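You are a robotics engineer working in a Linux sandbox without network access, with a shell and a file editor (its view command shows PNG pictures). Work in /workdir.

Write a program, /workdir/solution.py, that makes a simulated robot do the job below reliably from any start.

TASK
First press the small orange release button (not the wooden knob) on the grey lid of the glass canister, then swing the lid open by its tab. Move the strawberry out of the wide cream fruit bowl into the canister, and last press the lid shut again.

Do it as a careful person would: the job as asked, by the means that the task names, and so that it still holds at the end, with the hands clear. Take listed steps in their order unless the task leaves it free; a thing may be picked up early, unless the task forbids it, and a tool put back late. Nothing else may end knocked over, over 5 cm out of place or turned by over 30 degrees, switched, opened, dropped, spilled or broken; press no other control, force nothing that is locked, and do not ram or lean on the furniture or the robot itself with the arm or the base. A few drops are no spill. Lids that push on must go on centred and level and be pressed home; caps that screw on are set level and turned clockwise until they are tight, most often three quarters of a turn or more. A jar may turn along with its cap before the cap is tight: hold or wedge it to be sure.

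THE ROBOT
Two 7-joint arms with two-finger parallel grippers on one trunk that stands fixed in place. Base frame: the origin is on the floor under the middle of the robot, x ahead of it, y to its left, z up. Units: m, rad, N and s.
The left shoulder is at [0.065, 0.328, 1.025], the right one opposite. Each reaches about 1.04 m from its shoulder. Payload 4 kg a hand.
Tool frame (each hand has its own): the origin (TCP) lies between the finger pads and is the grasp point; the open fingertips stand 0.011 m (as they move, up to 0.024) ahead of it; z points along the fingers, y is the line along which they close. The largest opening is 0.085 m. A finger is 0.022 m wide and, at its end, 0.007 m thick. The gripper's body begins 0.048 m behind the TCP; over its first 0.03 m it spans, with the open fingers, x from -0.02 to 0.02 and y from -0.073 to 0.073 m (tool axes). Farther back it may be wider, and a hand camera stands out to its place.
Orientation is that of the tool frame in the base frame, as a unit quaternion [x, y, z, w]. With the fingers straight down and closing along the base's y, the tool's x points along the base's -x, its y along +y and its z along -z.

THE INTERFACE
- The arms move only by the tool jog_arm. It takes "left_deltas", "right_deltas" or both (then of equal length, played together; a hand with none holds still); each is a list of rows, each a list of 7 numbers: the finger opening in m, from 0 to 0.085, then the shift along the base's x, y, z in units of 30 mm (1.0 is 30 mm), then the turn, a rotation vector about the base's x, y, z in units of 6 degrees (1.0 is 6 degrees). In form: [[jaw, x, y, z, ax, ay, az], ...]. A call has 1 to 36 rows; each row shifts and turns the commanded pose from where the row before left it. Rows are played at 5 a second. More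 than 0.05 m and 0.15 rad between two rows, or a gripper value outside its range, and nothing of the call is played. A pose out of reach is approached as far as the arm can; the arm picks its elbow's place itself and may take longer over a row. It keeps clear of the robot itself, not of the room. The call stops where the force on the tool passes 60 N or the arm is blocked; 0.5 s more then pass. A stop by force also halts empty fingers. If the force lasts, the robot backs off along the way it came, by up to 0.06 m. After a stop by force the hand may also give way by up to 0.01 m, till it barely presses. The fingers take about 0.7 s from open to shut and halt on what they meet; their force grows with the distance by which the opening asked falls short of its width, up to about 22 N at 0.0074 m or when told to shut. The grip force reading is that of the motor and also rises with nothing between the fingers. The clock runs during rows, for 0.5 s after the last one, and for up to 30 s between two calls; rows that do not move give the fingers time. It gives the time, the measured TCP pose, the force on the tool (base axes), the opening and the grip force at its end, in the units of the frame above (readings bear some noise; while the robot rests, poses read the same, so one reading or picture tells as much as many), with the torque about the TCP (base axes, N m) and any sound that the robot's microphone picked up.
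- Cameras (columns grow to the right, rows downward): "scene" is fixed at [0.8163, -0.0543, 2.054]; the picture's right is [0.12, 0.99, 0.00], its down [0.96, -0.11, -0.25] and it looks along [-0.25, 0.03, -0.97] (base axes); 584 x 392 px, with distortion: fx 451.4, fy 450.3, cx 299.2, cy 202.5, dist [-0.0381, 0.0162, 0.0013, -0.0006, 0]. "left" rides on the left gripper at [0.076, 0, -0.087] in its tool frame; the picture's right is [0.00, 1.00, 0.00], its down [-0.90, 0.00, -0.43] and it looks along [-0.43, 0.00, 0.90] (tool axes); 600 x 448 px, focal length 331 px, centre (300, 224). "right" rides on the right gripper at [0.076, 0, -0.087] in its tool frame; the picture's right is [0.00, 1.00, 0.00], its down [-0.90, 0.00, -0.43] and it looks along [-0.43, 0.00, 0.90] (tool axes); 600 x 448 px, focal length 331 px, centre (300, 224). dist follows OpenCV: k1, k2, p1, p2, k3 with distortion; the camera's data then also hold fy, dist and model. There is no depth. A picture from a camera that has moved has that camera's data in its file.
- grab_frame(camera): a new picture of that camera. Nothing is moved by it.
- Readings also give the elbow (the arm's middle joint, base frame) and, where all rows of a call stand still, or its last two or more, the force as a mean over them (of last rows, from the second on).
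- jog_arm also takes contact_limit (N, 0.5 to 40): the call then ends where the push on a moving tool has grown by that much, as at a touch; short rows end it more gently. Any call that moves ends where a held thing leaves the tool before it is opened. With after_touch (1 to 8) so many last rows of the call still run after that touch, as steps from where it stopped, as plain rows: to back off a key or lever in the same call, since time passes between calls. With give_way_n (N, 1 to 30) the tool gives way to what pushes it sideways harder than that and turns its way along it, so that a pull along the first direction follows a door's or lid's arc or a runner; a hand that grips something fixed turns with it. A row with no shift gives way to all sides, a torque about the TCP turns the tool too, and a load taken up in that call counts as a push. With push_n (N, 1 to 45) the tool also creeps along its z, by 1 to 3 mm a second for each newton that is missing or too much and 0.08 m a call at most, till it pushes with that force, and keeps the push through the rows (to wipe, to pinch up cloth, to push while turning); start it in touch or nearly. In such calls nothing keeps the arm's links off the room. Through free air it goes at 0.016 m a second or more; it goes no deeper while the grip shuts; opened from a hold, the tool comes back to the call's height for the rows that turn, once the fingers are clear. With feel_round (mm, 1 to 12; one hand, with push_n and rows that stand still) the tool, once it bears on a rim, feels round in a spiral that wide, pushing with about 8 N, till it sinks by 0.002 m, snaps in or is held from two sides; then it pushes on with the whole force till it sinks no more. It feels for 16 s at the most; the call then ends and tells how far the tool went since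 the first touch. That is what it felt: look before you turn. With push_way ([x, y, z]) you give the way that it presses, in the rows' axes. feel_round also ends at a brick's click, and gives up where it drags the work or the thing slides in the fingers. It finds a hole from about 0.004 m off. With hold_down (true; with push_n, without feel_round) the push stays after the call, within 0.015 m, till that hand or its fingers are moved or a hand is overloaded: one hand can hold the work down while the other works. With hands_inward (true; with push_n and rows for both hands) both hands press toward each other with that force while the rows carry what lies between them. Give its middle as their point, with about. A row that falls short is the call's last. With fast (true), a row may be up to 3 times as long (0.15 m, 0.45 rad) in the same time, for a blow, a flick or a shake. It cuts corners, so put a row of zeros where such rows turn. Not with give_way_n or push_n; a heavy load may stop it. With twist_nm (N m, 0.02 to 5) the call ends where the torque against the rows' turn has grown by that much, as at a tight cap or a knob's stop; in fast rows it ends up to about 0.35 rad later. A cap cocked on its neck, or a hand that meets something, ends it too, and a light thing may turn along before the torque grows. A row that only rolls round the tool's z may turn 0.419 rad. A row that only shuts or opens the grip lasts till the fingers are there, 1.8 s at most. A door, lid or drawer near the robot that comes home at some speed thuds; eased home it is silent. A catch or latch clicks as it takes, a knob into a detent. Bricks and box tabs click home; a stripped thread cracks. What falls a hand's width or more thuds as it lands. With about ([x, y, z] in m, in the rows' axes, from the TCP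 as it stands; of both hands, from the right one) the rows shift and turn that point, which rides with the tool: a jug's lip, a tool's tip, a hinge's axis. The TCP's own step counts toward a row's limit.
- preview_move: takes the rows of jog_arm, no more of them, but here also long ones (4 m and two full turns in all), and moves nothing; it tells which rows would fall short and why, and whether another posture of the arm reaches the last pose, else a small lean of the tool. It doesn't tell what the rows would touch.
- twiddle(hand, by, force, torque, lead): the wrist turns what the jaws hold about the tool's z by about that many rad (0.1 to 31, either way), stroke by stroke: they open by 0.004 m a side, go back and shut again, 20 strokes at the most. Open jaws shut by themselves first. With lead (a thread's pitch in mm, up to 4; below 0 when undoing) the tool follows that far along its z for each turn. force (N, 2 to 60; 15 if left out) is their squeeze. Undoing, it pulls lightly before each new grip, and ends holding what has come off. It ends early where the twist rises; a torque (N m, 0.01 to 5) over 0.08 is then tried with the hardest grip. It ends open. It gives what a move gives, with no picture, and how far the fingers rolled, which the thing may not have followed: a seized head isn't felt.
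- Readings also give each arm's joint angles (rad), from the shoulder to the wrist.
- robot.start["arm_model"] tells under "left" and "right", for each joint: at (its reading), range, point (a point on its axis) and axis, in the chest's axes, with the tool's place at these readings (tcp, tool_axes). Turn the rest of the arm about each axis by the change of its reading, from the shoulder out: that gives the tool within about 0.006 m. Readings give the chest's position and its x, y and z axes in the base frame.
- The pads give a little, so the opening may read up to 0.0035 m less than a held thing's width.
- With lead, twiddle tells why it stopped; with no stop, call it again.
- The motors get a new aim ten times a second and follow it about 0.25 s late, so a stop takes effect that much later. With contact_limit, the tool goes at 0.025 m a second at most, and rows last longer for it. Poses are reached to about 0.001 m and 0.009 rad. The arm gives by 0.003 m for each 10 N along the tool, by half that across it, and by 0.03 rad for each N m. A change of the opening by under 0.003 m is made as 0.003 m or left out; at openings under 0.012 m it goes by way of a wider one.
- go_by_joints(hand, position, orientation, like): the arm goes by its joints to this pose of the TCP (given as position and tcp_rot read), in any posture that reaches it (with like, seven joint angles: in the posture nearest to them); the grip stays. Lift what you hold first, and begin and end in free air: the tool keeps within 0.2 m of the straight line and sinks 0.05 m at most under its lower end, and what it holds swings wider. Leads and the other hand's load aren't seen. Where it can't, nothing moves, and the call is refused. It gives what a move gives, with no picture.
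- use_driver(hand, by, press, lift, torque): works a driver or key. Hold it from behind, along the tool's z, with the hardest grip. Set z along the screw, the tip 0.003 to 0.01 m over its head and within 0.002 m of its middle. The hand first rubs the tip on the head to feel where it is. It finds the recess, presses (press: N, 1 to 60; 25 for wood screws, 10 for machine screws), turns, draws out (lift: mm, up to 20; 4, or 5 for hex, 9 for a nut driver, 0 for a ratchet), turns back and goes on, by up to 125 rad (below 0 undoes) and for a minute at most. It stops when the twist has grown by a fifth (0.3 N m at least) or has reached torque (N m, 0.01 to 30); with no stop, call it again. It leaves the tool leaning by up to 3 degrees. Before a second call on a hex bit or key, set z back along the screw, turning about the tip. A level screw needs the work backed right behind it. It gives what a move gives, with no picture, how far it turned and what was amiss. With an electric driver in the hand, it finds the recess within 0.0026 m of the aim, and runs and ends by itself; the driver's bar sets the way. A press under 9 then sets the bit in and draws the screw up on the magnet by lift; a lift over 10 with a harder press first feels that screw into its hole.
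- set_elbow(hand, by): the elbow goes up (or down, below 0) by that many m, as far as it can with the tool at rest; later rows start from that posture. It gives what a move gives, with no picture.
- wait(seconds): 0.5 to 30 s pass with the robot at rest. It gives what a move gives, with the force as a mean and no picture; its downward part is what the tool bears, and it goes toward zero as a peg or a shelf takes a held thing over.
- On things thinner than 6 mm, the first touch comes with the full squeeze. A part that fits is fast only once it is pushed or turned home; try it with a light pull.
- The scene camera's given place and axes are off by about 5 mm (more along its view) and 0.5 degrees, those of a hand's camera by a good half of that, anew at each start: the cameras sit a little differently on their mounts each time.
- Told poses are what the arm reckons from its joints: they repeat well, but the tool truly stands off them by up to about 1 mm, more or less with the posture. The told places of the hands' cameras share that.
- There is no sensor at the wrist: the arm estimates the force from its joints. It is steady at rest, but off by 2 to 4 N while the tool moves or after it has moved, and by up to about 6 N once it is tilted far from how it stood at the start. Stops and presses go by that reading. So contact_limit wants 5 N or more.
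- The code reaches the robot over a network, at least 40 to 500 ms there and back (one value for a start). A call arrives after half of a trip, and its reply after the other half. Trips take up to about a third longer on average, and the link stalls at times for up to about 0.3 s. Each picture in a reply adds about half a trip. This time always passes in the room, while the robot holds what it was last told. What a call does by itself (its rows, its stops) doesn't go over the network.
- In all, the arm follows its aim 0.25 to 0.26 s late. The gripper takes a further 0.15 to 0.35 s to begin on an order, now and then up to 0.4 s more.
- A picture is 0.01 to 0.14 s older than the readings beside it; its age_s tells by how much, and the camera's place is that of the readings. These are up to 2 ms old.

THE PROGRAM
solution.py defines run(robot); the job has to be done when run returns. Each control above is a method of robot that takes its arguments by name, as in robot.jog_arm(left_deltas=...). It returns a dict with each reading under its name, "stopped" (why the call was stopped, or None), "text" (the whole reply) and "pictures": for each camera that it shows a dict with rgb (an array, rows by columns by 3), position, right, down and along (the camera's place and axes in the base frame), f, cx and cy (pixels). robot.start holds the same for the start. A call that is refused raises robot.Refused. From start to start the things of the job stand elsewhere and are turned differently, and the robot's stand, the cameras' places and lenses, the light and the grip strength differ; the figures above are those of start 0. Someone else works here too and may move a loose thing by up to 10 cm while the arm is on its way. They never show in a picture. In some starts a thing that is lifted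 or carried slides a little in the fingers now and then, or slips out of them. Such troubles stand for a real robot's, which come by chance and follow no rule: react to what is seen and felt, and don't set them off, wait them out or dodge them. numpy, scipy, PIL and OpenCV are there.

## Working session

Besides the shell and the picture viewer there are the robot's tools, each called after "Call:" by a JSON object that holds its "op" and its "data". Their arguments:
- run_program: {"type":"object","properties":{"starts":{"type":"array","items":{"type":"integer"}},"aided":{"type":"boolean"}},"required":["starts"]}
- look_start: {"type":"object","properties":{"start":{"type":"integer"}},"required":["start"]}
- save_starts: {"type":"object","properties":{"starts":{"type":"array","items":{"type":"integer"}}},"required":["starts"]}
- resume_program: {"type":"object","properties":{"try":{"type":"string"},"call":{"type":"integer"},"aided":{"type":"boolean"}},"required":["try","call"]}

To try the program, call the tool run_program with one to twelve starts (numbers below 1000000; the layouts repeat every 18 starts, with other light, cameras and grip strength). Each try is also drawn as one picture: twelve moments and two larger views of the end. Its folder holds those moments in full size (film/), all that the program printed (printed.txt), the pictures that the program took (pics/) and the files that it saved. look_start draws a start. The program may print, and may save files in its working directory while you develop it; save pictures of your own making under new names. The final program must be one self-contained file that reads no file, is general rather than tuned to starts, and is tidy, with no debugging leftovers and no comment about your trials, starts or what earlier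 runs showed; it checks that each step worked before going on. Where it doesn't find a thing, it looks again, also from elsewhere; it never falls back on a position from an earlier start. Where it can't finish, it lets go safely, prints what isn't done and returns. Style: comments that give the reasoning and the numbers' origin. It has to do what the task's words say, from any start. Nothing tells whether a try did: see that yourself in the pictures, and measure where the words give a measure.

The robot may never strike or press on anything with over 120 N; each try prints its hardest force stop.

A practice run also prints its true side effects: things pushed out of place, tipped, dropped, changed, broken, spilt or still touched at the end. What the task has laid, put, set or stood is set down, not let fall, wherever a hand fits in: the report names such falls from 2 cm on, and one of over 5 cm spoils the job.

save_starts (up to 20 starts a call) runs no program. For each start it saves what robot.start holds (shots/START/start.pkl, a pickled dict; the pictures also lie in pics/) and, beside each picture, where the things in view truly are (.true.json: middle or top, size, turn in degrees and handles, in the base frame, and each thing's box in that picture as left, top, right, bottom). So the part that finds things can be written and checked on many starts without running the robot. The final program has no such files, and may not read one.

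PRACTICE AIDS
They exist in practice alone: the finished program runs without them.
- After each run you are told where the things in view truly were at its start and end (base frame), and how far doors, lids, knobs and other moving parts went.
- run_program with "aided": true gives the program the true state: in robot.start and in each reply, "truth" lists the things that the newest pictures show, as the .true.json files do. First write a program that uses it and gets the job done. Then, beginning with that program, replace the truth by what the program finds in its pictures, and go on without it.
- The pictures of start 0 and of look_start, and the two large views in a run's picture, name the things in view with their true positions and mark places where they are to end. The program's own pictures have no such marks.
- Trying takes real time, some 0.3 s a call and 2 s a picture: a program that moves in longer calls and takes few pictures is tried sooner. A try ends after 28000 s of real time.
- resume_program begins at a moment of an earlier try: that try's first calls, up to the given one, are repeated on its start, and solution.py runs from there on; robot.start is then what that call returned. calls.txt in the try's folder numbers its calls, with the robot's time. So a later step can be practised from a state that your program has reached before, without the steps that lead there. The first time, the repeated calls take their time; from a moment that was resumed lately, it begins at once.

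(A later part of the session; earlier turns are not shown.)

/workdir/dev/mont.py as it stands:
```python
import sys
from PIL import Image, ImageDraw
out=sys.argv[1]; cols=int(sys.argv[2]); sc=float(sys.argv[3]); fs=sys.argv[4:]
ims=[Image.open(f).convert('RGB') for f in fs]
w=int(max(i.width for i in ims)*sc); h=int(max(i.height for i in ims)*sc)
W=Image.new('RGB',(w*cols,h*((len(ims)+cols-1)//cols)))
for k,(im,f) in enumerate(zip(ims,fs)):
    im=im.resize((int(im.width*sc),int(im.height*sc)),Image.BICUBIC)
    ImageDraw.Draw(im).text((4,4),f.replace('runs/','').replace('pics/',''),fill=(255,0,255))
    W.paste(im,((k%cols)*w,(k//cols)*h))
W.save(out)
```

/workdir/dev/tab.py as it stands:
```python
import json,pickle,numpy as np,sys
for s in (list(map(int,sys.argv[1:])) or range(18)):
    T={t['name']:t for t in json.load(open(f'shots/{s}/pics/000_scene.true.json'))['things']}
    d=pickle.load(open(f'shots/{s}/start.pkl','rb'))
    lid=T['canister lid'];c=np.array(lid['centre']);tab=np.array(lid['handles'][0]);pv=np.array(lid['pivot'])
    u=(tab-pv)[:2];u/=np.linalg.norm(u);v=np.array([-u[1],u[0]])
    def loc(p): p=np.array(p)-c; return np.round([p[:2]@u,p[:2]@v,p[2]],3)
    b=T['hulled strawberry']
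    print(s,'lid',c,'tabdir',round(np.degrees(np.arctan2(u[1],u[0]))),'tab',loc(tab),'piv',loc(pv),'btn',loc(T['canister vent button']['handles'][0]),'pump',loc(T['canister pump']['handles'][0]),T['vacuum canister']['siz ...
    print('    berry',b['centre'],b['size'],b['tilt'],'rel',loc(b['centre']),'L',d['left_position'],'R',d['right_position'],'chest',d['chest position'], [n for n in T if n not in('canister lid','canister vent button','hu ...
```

Call:
{"op": "save_starts", "data": {"starts": [100,101,102,103,104,105,106,107,108,109,110,111,112,113,114,115,116,117,118,119]}}

```text
shots/100: start.pkl, pics/000_scene.true.json, pics/000_right.true.json, pics/000_left.true.json
shots/101: start.pkl, pics/000_scene.true.json, pics/000_right.true.json, pics/000_left.true.json
shots/102: start.pkl, pics/000_scene.true.json, pics/000_right.true.json, pics/000_left.true.json
shots/103: start.pkl, pics/000_scene.true.json, pics/000_right.true.json, pics/000_left.true.json
shots/104: start.pkl, pics/000_scene.true.json, pics/000_right.true.json, pics/000_left.true.json
shots/105: start.pkl, pics/000_scene.true.json, pics/000_right.true.json, pics/000_left.true.json
shots/106: start.pkl, pics/000_scene.true.json, pics/000_right.true.json, pics/000_left.true.json
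shots/107: start.pkl, pics/000_scene.true.json, pics/000_right.true.json, pics/000_left.true.json
shots/108: start.pkl, pics/000_scene.true.json, pics/000_right.true.json, pics/000_left.true.json
shots/109: start.pkl, pics/000_scene.true.json, pics/000_right.true.json, pics/000_left.true.json
shots/110: start.pkl, pics/000_scene.true.json, pics/000_right.true.json, pics/000_left.true.json
shots/111: start.pkl, pics/000_scene.true.json, pics/000_right.true.json, pics/000_left.true.json
shots/112: start.pkl, pics/000_scene.true.json, pics/000_right.true.json, pics/000_left.true.json
shots/113: start.pkl, pics/000_scene.true.json, pics/000_right.true.json, pics/000_left.true.json
shots/114: start.pkl, pics/000_scene.true.json, pics/000_right.true.json, pics/000_left.true.json
shots/115: start.pkl, pics/000_scene.true.json, pics/000_right.true.json, pics/000_left.true.json
shots/116: start.pkl, pics/000_scene.true.json, pics/000_right.true.json, pics/000_left.true.json
shots/117: start.pkl, pics/000_scene.true.json, pics/000_right.true.json, pics/000_left.true.json
shots/118: start.pkl, pics/000_scene.true.json, pics/000_right.true.json, pics/000_left.true.json
shots/119: start.pkl, pics/000_scene.true.json, pics/000_right.true.json, pics/000_left.true.json
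```

Call:
{"op": "save_starts", "data": {"starts": [120,121,122,123,124,125,126,127,128,129,130,131,132,133,134,135,136,137,138,139]}}

```text
shots/120: start.pkl, pics/000_scene.true.json, pics/000_right.true.json, pics/000_left.true.json
shots/121: start.pkl, pics/000_scene.true.json, pics/000_right.true.json, pics/000_left.true.json
shots/122: start.pkl, pics/000_scene.true.json, pics/000_right.true.json, pics/000_left.true.json
shots/123: start.pkl, pics/000_scene.true.json, pics/000_right.true.json, pics/000_left.true.json
shots/124: start.pkl, pics/000_scene.true.json, pics/000_right.true.json, pics/000_left.true.json
shots/125: start.pkl, pics/000_scene.true.json, pics/000_right.true.json, pics/000_left.true.json
shots/126: start.pkl, pics/000_scene.true.json, pics/000_right.true.json, pics/000_left.true.json
shots/127: start.pkl, pics/000_scene.true.json, pics/000_right.true.json, pics/000_left.true.json
shots/128: start.pkl, pics/000_scene.true.json, pics/000_right.true.json, pics/000_left.true.json
shots/129: start.pkl, pics/000_scene.true.json, pics/000_right.true.json, pics/000_left.true.json
shots/130: start.pkl, pics/000_scene.true.json, pics/000_right.true.json, pics/000_left.true.json
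shots/131: start.pkl, pics/000_scene.true.json, pics/000_right.true.json, pics/000_left.true.json
shots/132: start.pkl, pics/000_scene.true.json, pics/000_right.true.json, pics/000_left.true.json
shots/133: start.pkl, pics/000_scene.true.json, pics/000_right.true.json, pics/000_left.true.json
shots/134: start.pkl, pics/000_scene.true.json, pics/000_right.true.json, pics/000_left.true.json
shots/135: start.pkl, pics/000_scene.true.json, pics/000_right.true.json, pics/000_left.true.json
shots/136: start.pkl, pics/000_scene.true.json, pics/000_right.true.json, pics/000_left.true.json
shots/137: start.pkl, pics/000_scene.true.json, pics/000_right.true.json, pics/000_left.true.json
shots/138: start.pkl, pics/000_scene.true.json, pics/000_right.true.json, pics/000_left.true.json
shots/139: start.pkl, pics/000_scene.true.json, pics/000_right.true.json, pics/000_left.true.json
```

```bash
cd /workdir; python3 dev/tab.py 0 108 126 1 109 127 | cut -c1-150; python3 dev/mont.py dev/z.png 6 0.55 shots/1[0-2][0-9]/pics/000_scene.png
```

```text
0 lid [0.675 0.092 1.055] tabdir -78 tab [ 0.076 -0.     0.   ] piv [-0.068 -0.    -0.002] btn [0.024 0.033 0.014] pump [-0.016 -0.     0.066] [0.12, 
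    berry [0.893, -0.045, 0.936] [0.029, 0.029, 0.033] 0 rel [ 0.181  0.183 -0.119] L [0.3735, 0.3352, 1.1293] R [0.3738, -0.3359, 1.1295] chest [0.00
108 lid [0.675 0.092 1.055] tabdir -78 tab [ 0.076 -0.     0.   ] piv [-0.068 -0.    -0.002] btn [0.024 0.033 0.014] pump [-0.016 -0.     0.066] [0.12
    berry [0.893, -0.045, 0.936] [0.029, 0.029, 0.033] 0 rel [ 0.181  0.183 -0.119] L [0.374, 0.3355, 1.1289] R [0.499, -0.3352, 1.1294] chest [0.0001
126 lid [0.675 0.092 1.055] tabdir -78 tab [ 0.076 -0.     0.   ] piv [-0.068 -0.    -0.002] btn [0.024 0.033 0.014] pump [-0.016 -0.     0.066] [0.12
    berry [0.893, -0.045, 0.936] [0.029, 0.029, 0.033] 0 rel [ 0.181  0.183 -0.119] L [0.3733, 0.3351, 1.1297] R [0.4983, -0.3349, 1.1288] chest [0.00
1 lid [ 0.522 -0.015  1.055] tabdir -49 tab [0.076 0.    0.   ] piv [-0.067  0.    -0.002] btn [0.023 0.033 0.014] pump [-0.016 -0.     0.066] [0.12, 
    berry [0.834, 0.15, 0.936] [0.029, 0.029, 0.033] 0 rel [ 0.08   0.344 -0.119] L [0.3736, 0.3355, 1.1292] R [0.3734, -0.3356, 1.1293] chest [0.0, -
109 lid [ 0.522 -0.015  1.055] tabdir -49 tab [0.076 0.    0.   ] piv [-0.067  0.    -0.002] btn [0.023 0.033 0.014] pump [-0.016 -0.     0.066] [0.12
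    berry [0.834, 0.15, 0.936] [0.029, 0.029, 0.033] 0 rel [ 0.08   0.344 -0.119] L [0.3737, 0.3353, 1.1295] R [0.3733, -0.3357, 1.1291] chest [0.0001
127 lid [ 0.522 -0.015  1.055] tabdir -49 tab [0.076 0.    0.   ] piv [-0.067  0.    -0.002] btn [0.023 0.033 0.014] pump [-0.016 -0.     0.066] [0.12
    berry [0.834, 0.15, 0.936] [0.029, 0.029, 0.033] 0 rel [ 0.08   0.344 -0.119] L [0.3738, 0.3359, 1.1296] R [0.3736, -0.3355, 1.1292] chest [-0.000
```

View /workdir/dev/z.png

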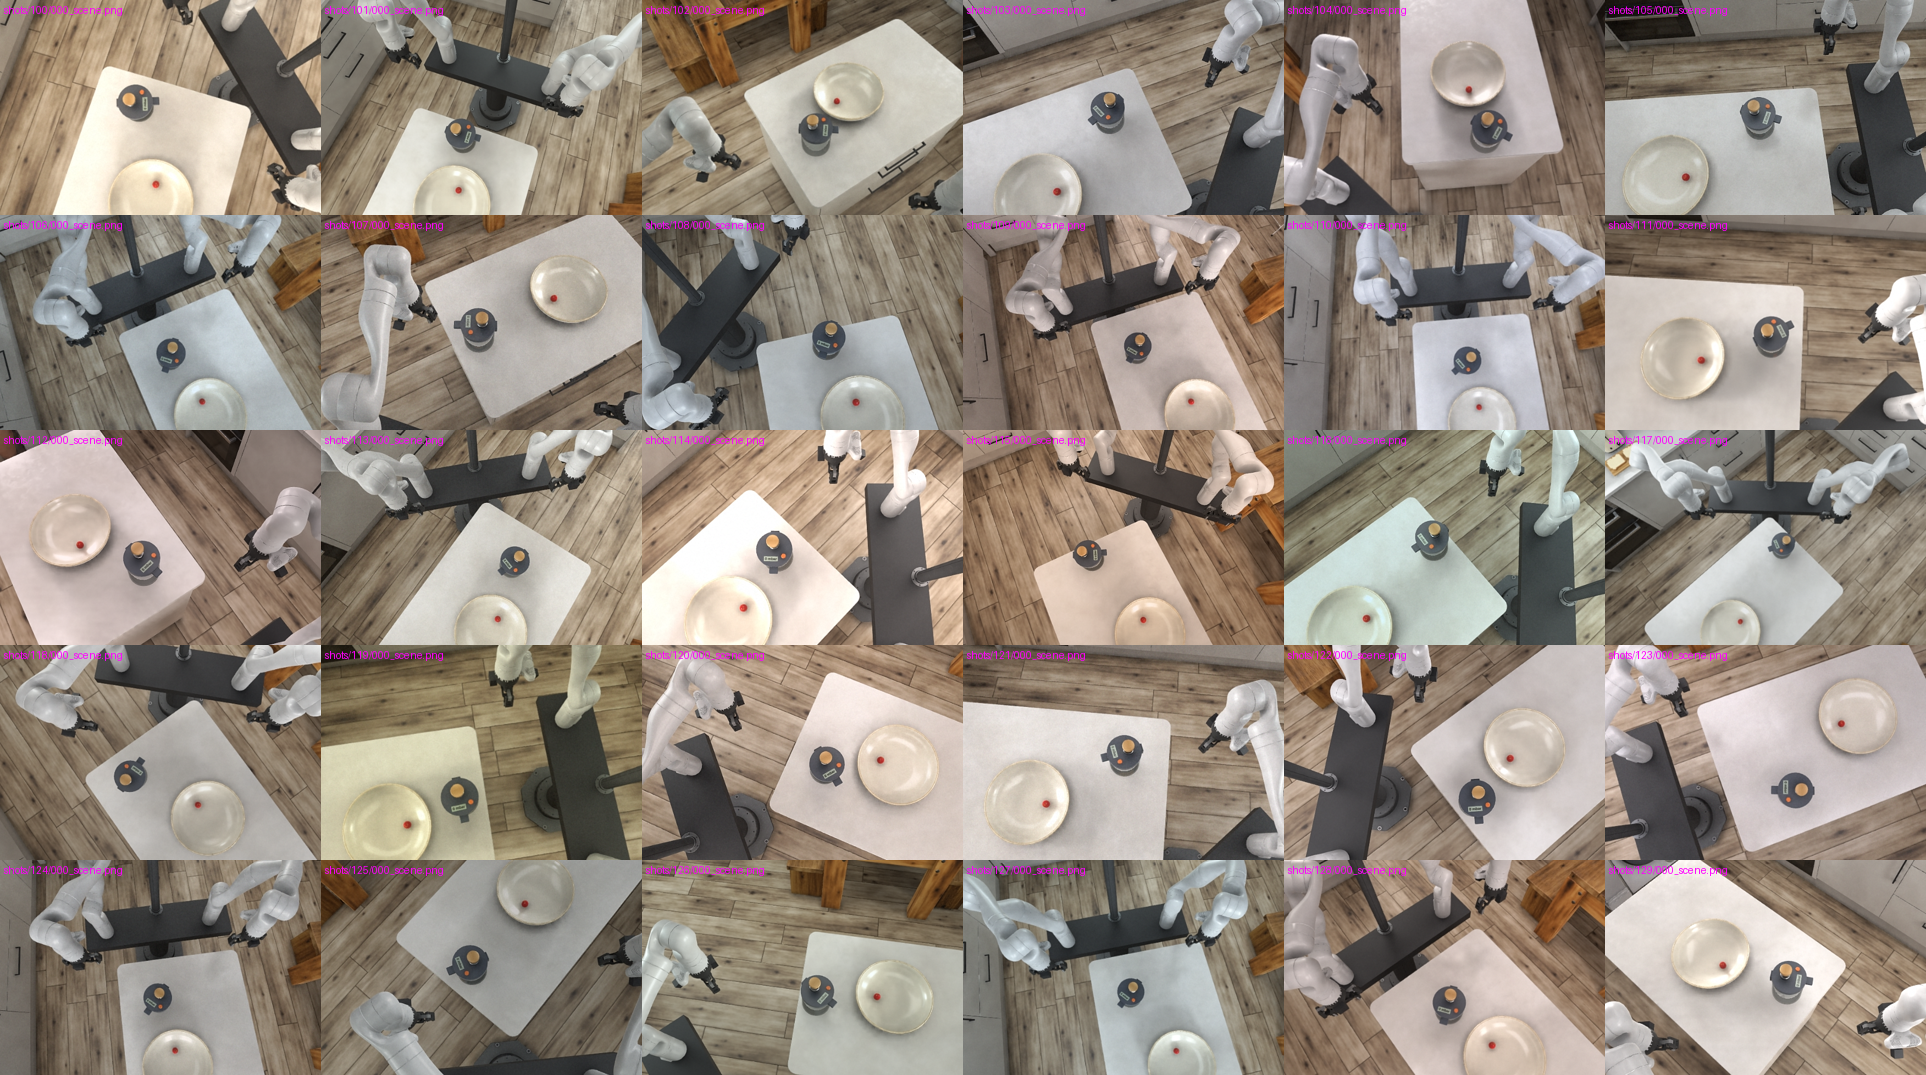

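```bash
cd /workdir && ls && ls dev runs && cat dev/lib.py dev/kin.py dev/geo.py dev/ov.py dev/wire.py dev/tab.py dev/mont.py
```

```text
dev
pics
runs
shots
solution.py
start0
dev:
e1.py
e2.py
e3.py
e4.py
e5.py
e6.py
e7.py
e8.py
geo.py
kin.py
lib.py
m0.png
m1.png
mont.py
ov.py
start.py
t.py
tab.py
wire.py
z.png

runs:
002_start0
003_start0
004_start0
005_start0
006_start0
007_start0
008_start0
009_start0
010_start0
011_start0
012_start0
import numpy as np, pickle
from scipy.spatial.transform import Rotation as Rot
np.set_printoptions(precision=4,suppress=True,linewidth=200)
def unit(v):
    v=np.asarray(v,float); return v/np.linalg.norm(v)
def frame(z,y):
    z=unit(z); y=np.asarray(y,float); y=unit(y-z*(y@z)); return np.column_stack([np.cross(y,z),y,z])
UP=np.array([0,0,1.0])
class Arm:
    def __init__(s,robot,name):
        s.robot=robot; s.name=name; s.C=Chain(START,name); s.take(robot.start if name+'_position' in robot.start else robot.wait(seconds=0.5)); s.jaw=min(0.085,s.w); s.cp,s.cR=s.p,s.R
    def take(s,r):
        s.r=r
        s.p=np.array(r[s.name+'_position']); s.R=Rot.from_quat(r[s.name+'_tcp_rot']).as_matrix()
        s.F=np.array(r[s.name+'_wrist_force']); s.w=r[s.name+'_gripper_width']; s.q=np.array(r[s.name+'_joint angles'])
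        return r
    def path(s,poses,jaw=None,step=0.03,turn=0.12,**kw):
        if jaw is not None: s.jaw=jaw
        rows=[]; p,R=s.cp,s.cR
        for P,Q in poses:
            Q=R if Q is None else Q
            d=np.asarray(P)-p; w=Rot.from_matrix(Q@R.T).as_rotvec()
            n=max(1,int(np.ceil(max(np.linalg.norm(d)/step,np.linalg.norm(w)/turn))))
            rows+=[[s.jaw,*(d/n/0.03),*(np.degrees(w)/n/6)]]*n
            p,R=np.asarray(P),Q
        s.cp,s.cR=p,R
        for i in range(0,len(rows),36):
            r=s.take(s.robot.jog_arm(**{s.name+'_deltas':[list(map(float,x)) for x in rows[i:i+36]]},**kw))
            if r['stopped'] or 'push_n' in kw: print('STOPPED',r['stopped']); s.cp,s.cR=s.p,s.R; break
        return r
    def move(s,P,Q=None,**kw): return s.path([(P,Q)],**kw)
    def joints(s,P,Q,like=None):
        if like is None:
            q,e=s.C.ik(P,Q,[0,0.3,0,1.3,0,0.8,0],rest=np.zeros(7)); like=q[0]; print('ik',q,e)
        s.cp,s.cR=np.array(P),Q
        return s.take(s.robot.go_by_joints(hand=s.name,position=list(map(float,P)),orientation=list(map(float,Rot.from_matrix(Q).as_quat())),like=list(map(float,like))))
    def grip(s,jaw,n=1):
        s.jaw=jaw
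        return s.take(s.robot.jog_arm(**{s.name+'_deltas':[[jaw,0,0,0,0,0,0]]*n}))
def truth(r): return {t['name']:t for t in r['truth']}
def notes(r): return [l for l in r['text'].split('\n') if not l.startswith(('left_','right_','chest','clock')) and 'joints allow' not in l]
def state(robot,cam='scene'):
    T=truth(robot.grab_frame(camera=cam))
    return [(k.split()[-1],T[k].get('now'),T[k]['centre'],T[k].get('tilt')) for k in T if k in('canister lid','vacuum canister','hulled strawberry')]
class Chain:
    def __init__(s,start,name):
        m=start['arm_model'][name]
        C=np.array(start['chest axes']).T; o=np.array(start['chest position'])
        s.q0=np.array(m['at']); s.lo,s.hi=np.array(m['range']).T
        s.pt=np.array(m['point'])@C.T+o
        a=np.array(m['axis'])@C.T; s.ax=a/np.linalg.norm(a,axis=1,keepdims=True)
        s.tcp=C@np.array(m['tcp'])+o
        s.R0=Rot.from_matrix(C@np.array(m['tool_axes']).T).as_matrix()
        s.K=np.array([np.cross(np.eye(3),a) for a in s.ax]); s.K2=s.K@s.K
    def fk(s,q):
        q=np.atleast_2d(q); n=len(q); d=q-s.q0
        R=np.tile(np.eye(3),(n,1,1)); t=np.zeros((n,3)); pts=np.empty((n,7,3)); axs=np.empty((n,7,3))
        for j in range(7):
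            pts[:,j]=R@s.pt[j]+t; axs[:,j]=R@s.ax[j]
            R=R@(np.eye(3)+np.sin(d[:,j])[:,None,None]*s.K[j]+(1-np.cos(d[:,j]))[:,None,None]*s.K2[j])
            t=pts[:,j]-R@s.pt[j]
        return R@s.tcp+t,R@s.R0,pts,axs
    def ik(s,P,Q,q,it=60,rest=None):
        q=np.atleast_2d(q).copy()
        for k in range(it):
            p,R,pts,axs=s.fk(q)
            e=np.concatenate([P-p,0.3*Rot.from_matrix(Q@R.transpose(0,2,1)).as_rotvec()],1)
            J=np.concatenate([np.cross(axs,p[:,None]-pts),0.3*axs],2).transpose(0,2,1)
            Ji=J.transpose(0,2,1)@np.linalg.inv(J@J.transpose(0,2,1)+2e-4*np.eye(6))
            dq=(Ji@e[...,None])[...,0]
            if rest is not None and k<it-10:
                g=0.2*(rest-q)*[0,0,1,0,0,0,0]; dq+=g-(Ji@J@g[...,None])[...,0]
            dq*=np.minimum(1,0.4/np.abs(dq).max(1,keepdims=True).clip(1e-9))
            q=np.clip(q+dq,s.lo+0.03,s.hi-0.03)
        return q,np.linalg.norm(e,axis=1)
def tip_z(w):
    return -0.033+np.sqrt(0.0575**2-(w/2-0.0055)**2)
def hand_balls(w):
    tip=tip_z(w); yf=w/2+0.0077; zf=tip-0.0445
    a=np.arctan2(zf+0.0775,yf-0.0132)-0.8716
    drv=np.array([0.0306+0.0317*np.cos(a-0.119),-0.0835+0.0317*np.sin(a-0.119)])
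    B=[]
    def bar(p,q,xs,r,n):
        for t in np.linspace(0,1,n):
            y,z=np.asarray(p)*(1-t)+np.asarray(q)*t
            for x in xs:
                for s in (-1,1): B.append((x,s*y,z,r))
    bar((w/2+0.0035,tip-0.0035),(w/2+0.0035,tip-0.034),(-0.0075,0,0.0075),0.004,6)
    ntip=len(B)
    bar((w/2+0.008,tip-0.014),(w/2+0.010,tip-0.036),(-0.005,0.005),0.006,4)
    bar((yf,zf),(0.0132,-0.0775),(-0.013,0.013),0.007,5)
    bar((yf+0.018,zf-0.0065),drv,(-0.007,0.007),0.007,6)
    bar((yf+0.008,zf+0.004),(yf+0.008,zf+0.004),(-0.007,0.007),0.008,1)
    bar(drv,(0.0306,-0.0835),(0,),0.012,3)
    bar((0.016,-0.088),(0.016,-0.088),(-0.008,0.008),0.026,1)
    B+=[(0,0,-0.11,0.044),(0,0,-0.14,0.044),(0,0,-0.18,0.046),(0,0,-0.22,0.046),(0,0,-0.265,0.048),(0,0,-0.31,0.06)]
    B+=[(0.082,y,-0.102,0.028) for y in(-0.012,0.012)]+[(0.05,0,-0.115,0.025)]
    B+=[(0.056,y,z,0.03) for y in(-0.025,0.025) for z in (-0.165,-0.2)]
    return np.array(B),ntip
def sd_cyl(p,c,r,z0,z1):
    a=np.hypot(p[...,0]-c[0],p[...,1]-c[1])-r; b=np.abs(p[...,2]-(z0+z1)/2)-(z1-z0)/2
    return np.hypot(np.maximum(a,0),np.maximum(b,0))+np.minimum(np.maximum(a,b),0)
def sd_box(p,lo,hi):
    d=np.abs(p-(np.array(lo)+hi)/2)-(np.array(hi)-lo)/2
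    return np.linalg.norm(np.maximum(d,0),axis=-1)+np.minimum(d.max(-1),0)
import json,sys,numpy as np,cv2
def load(f):
    c=json.load(open(f.replace('.png','.json'))); c['rgb']=cv2.imread(f)[...,::-1].copy()
    for k in('position','right','down','along'): c[k]=np.array(c[k])
    return c
def proj(c,P):
    d=np.asarray(P)-c['position']; z=d@c['along']
    return np.stack([c['cx']+c['f']*(d@c['right'])/z,c['cy']+c['f']*(d@c['down'])/z],-1)
def crop(f,x0,y0,x1,y1,s,grid=10):
    im=cv2.resize(cv2.imread(f)[y0:y1,x0:x1],None,fx=s,fy=s,interpolation=cv2.INTER_CUBIC)
    im=np.clip(255*(im/255.)**0.7,0,255).astype(np.uint8)
    for x in range((x0+grid-1)//grid*grid,x1,grid):
        X=int((x-x0+0.5)*s); cv2.line(im,(X,0),(X,8),(255,0,255)); 
        if x%20==0: cv2.putText(im,str(x),(X-10,20),0,0.4,(255,0,255))
    for y in range((y0+grid-1)//grid*grid,y1,grid):
        Y=int((y-y0+0.5)*s); cv2.line(im,(0,Y),(8,Y),(255,0,255))
        if y%20==0: cv2.putText(im,str(y),(10,Y+4),0,0.4,(255,0,255))
    return im
import sys; sys.path.insert(0,'dev')
from ov import *
def circ(u,v,z,r): a=np.linspace(0,2*np.pi,60); return np.stack([u+r*np.cos(a),v+r*np.sin(a),z+0*a],1)
def box(lo,hi):
    out=[]
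    for ax in range(3):
        o=[i for i in range(3) if i!=ax]
        for a in (lo,hi):
            for b in (lo,hi):
                p=np.zeros((2,3)); p[:,ax]=lo[ax],hi[ax]; p[:,o[0]]=a[o[0]]; p[:,o[1]]=b[o[1]]; out.append(p)
    return out
# z relative to the lid's middle (1.055)
M=[circ(0,0,0.009,0.062),circ(0,0,-0.009,0.062),circ(-0.016,0,0.066,0.021),circ(-0.016,0,0.054,0.021),circ(0.024,0.033,0.014,0.008),circ(0,0,-0.141,0.059)]
M+=box((0.06,-0.015,-0.004),(0.086,0.015,0.004))+box((-0.069,-0.015,-0.028),(-0.059,0.015,0.002))+box((0.024,-0.028,0.0095),(0.044,0.020,0.0095))
def draw(f,x0,y0,x1,y1,s,c,u,M=M):
    im=crop(f,x0,y0,x1,y1,s); cam=load(f); v=np.array([-u[1],u[0],0]); B=np.array([u,v,[0,0,1]])
    for m in M:
        p=(proj(cam,c+m@B)-[x0,y0])*s
        cv2.polylines(im,[np.round(p*16).astype(np.int32)],False,(0,255,0),1,cv2.LINE_AA,4)
    return im
if __name__=='__main__':
    c=np.array([0.675,0.0925,1.055]); a=np.radians(-77.5); u=np.array([np.cos(a),np.sin(a),0])
    a=draw('runs/002_start0/pics/013_left.png',200,95,410,265,4,c,u)
    b=draw('runs/002_start0/pics/010_left.png',200,55,410,225,4,c,u)
    cc=draw('runs/004_start0/pics/009_left.png',160,80,370,250,4,c,u)
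    d=draw('runs/004_start0/pics/053_right.png',190,180,400,350,4,c,u)
    cv2.imwrite('dev/z.png',np.vstack([np.hstack([a,b]),np.hstack([cc,d])]))
import json,pickle,numpy as np,sys
for s in (list(map(int,sys.argv[1:])) or range(18)):
    T={t['name']:t for t in json.load(open(f'shots/{s}/pics/000_scene.true.json'))['things']}
    d=pickle.load(open(f'shots/{s}/start.pkl','rb'))
    lid=T['canister lid'];c=np.array(lid['centre']);tab=np.array(lid['handles'][0]);pv=np.array(lid['pivot'])
    u=(tab-pv)[:2];u/=np.linalg.norm(u);v=np.array([-u[1],u[0]])
    def loc(p): p=np.array(p)-c; return np.round([p[:2]@u,p[:2]@v,p[2]],3)
    b=T['hulled strawberry']
    print(s,'lid',c,'tabdir',round(np.degrees(np.arctan2(u[1],u[0]))),'tab',loc(tab),'piv',loc(pv),'btn',loc(T['canister vent button']['handles'][0]),'pump',loc(T['canister pump']['handles'][0]),T['vacuum canister']['size'],T['vacuum canister']['foot_top_z'])
    print('    berry',b['centre'],b['size'],b['tilt'],'rel',loc(b['centre']),'L',d['left_position'],'R',d['right_position'],'chest',d['chest position'], [n for n in T if n not in('canister lid','canister vent button','hulled strawberry','vacuum canister','canister pump')], lid['shut_open'])
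import sys
from PIL import Image, ImageDraw
out=sys.argv[1]; cols=int(sys.argv[2]); sc=float(sys.argv[3]); fs=sys.argv[4:]
ims=[Image.open(f).convert('RGB') for f in fs]
w=int(max(i.width for i in ims)*sc); h=int(max(i.height for i in ims)*sc)
W=Image.new('RGB',(w*cols,h*((len(ims)+cols-1)//cols)))
for k,(im,f) in enumerate(zip(ims,fs)):
    im=im.resize((int(im.width*sc),int(im.height*sc)),Image.BICUBIC)
    ImageDraw.Draw(im).text((4,4),f.replace('runs/','').replace('pics/',''),fill=(255,0,255))
    W.paste(im,((k%cols)*w,(k//cols)*h))
W.save(out)
```

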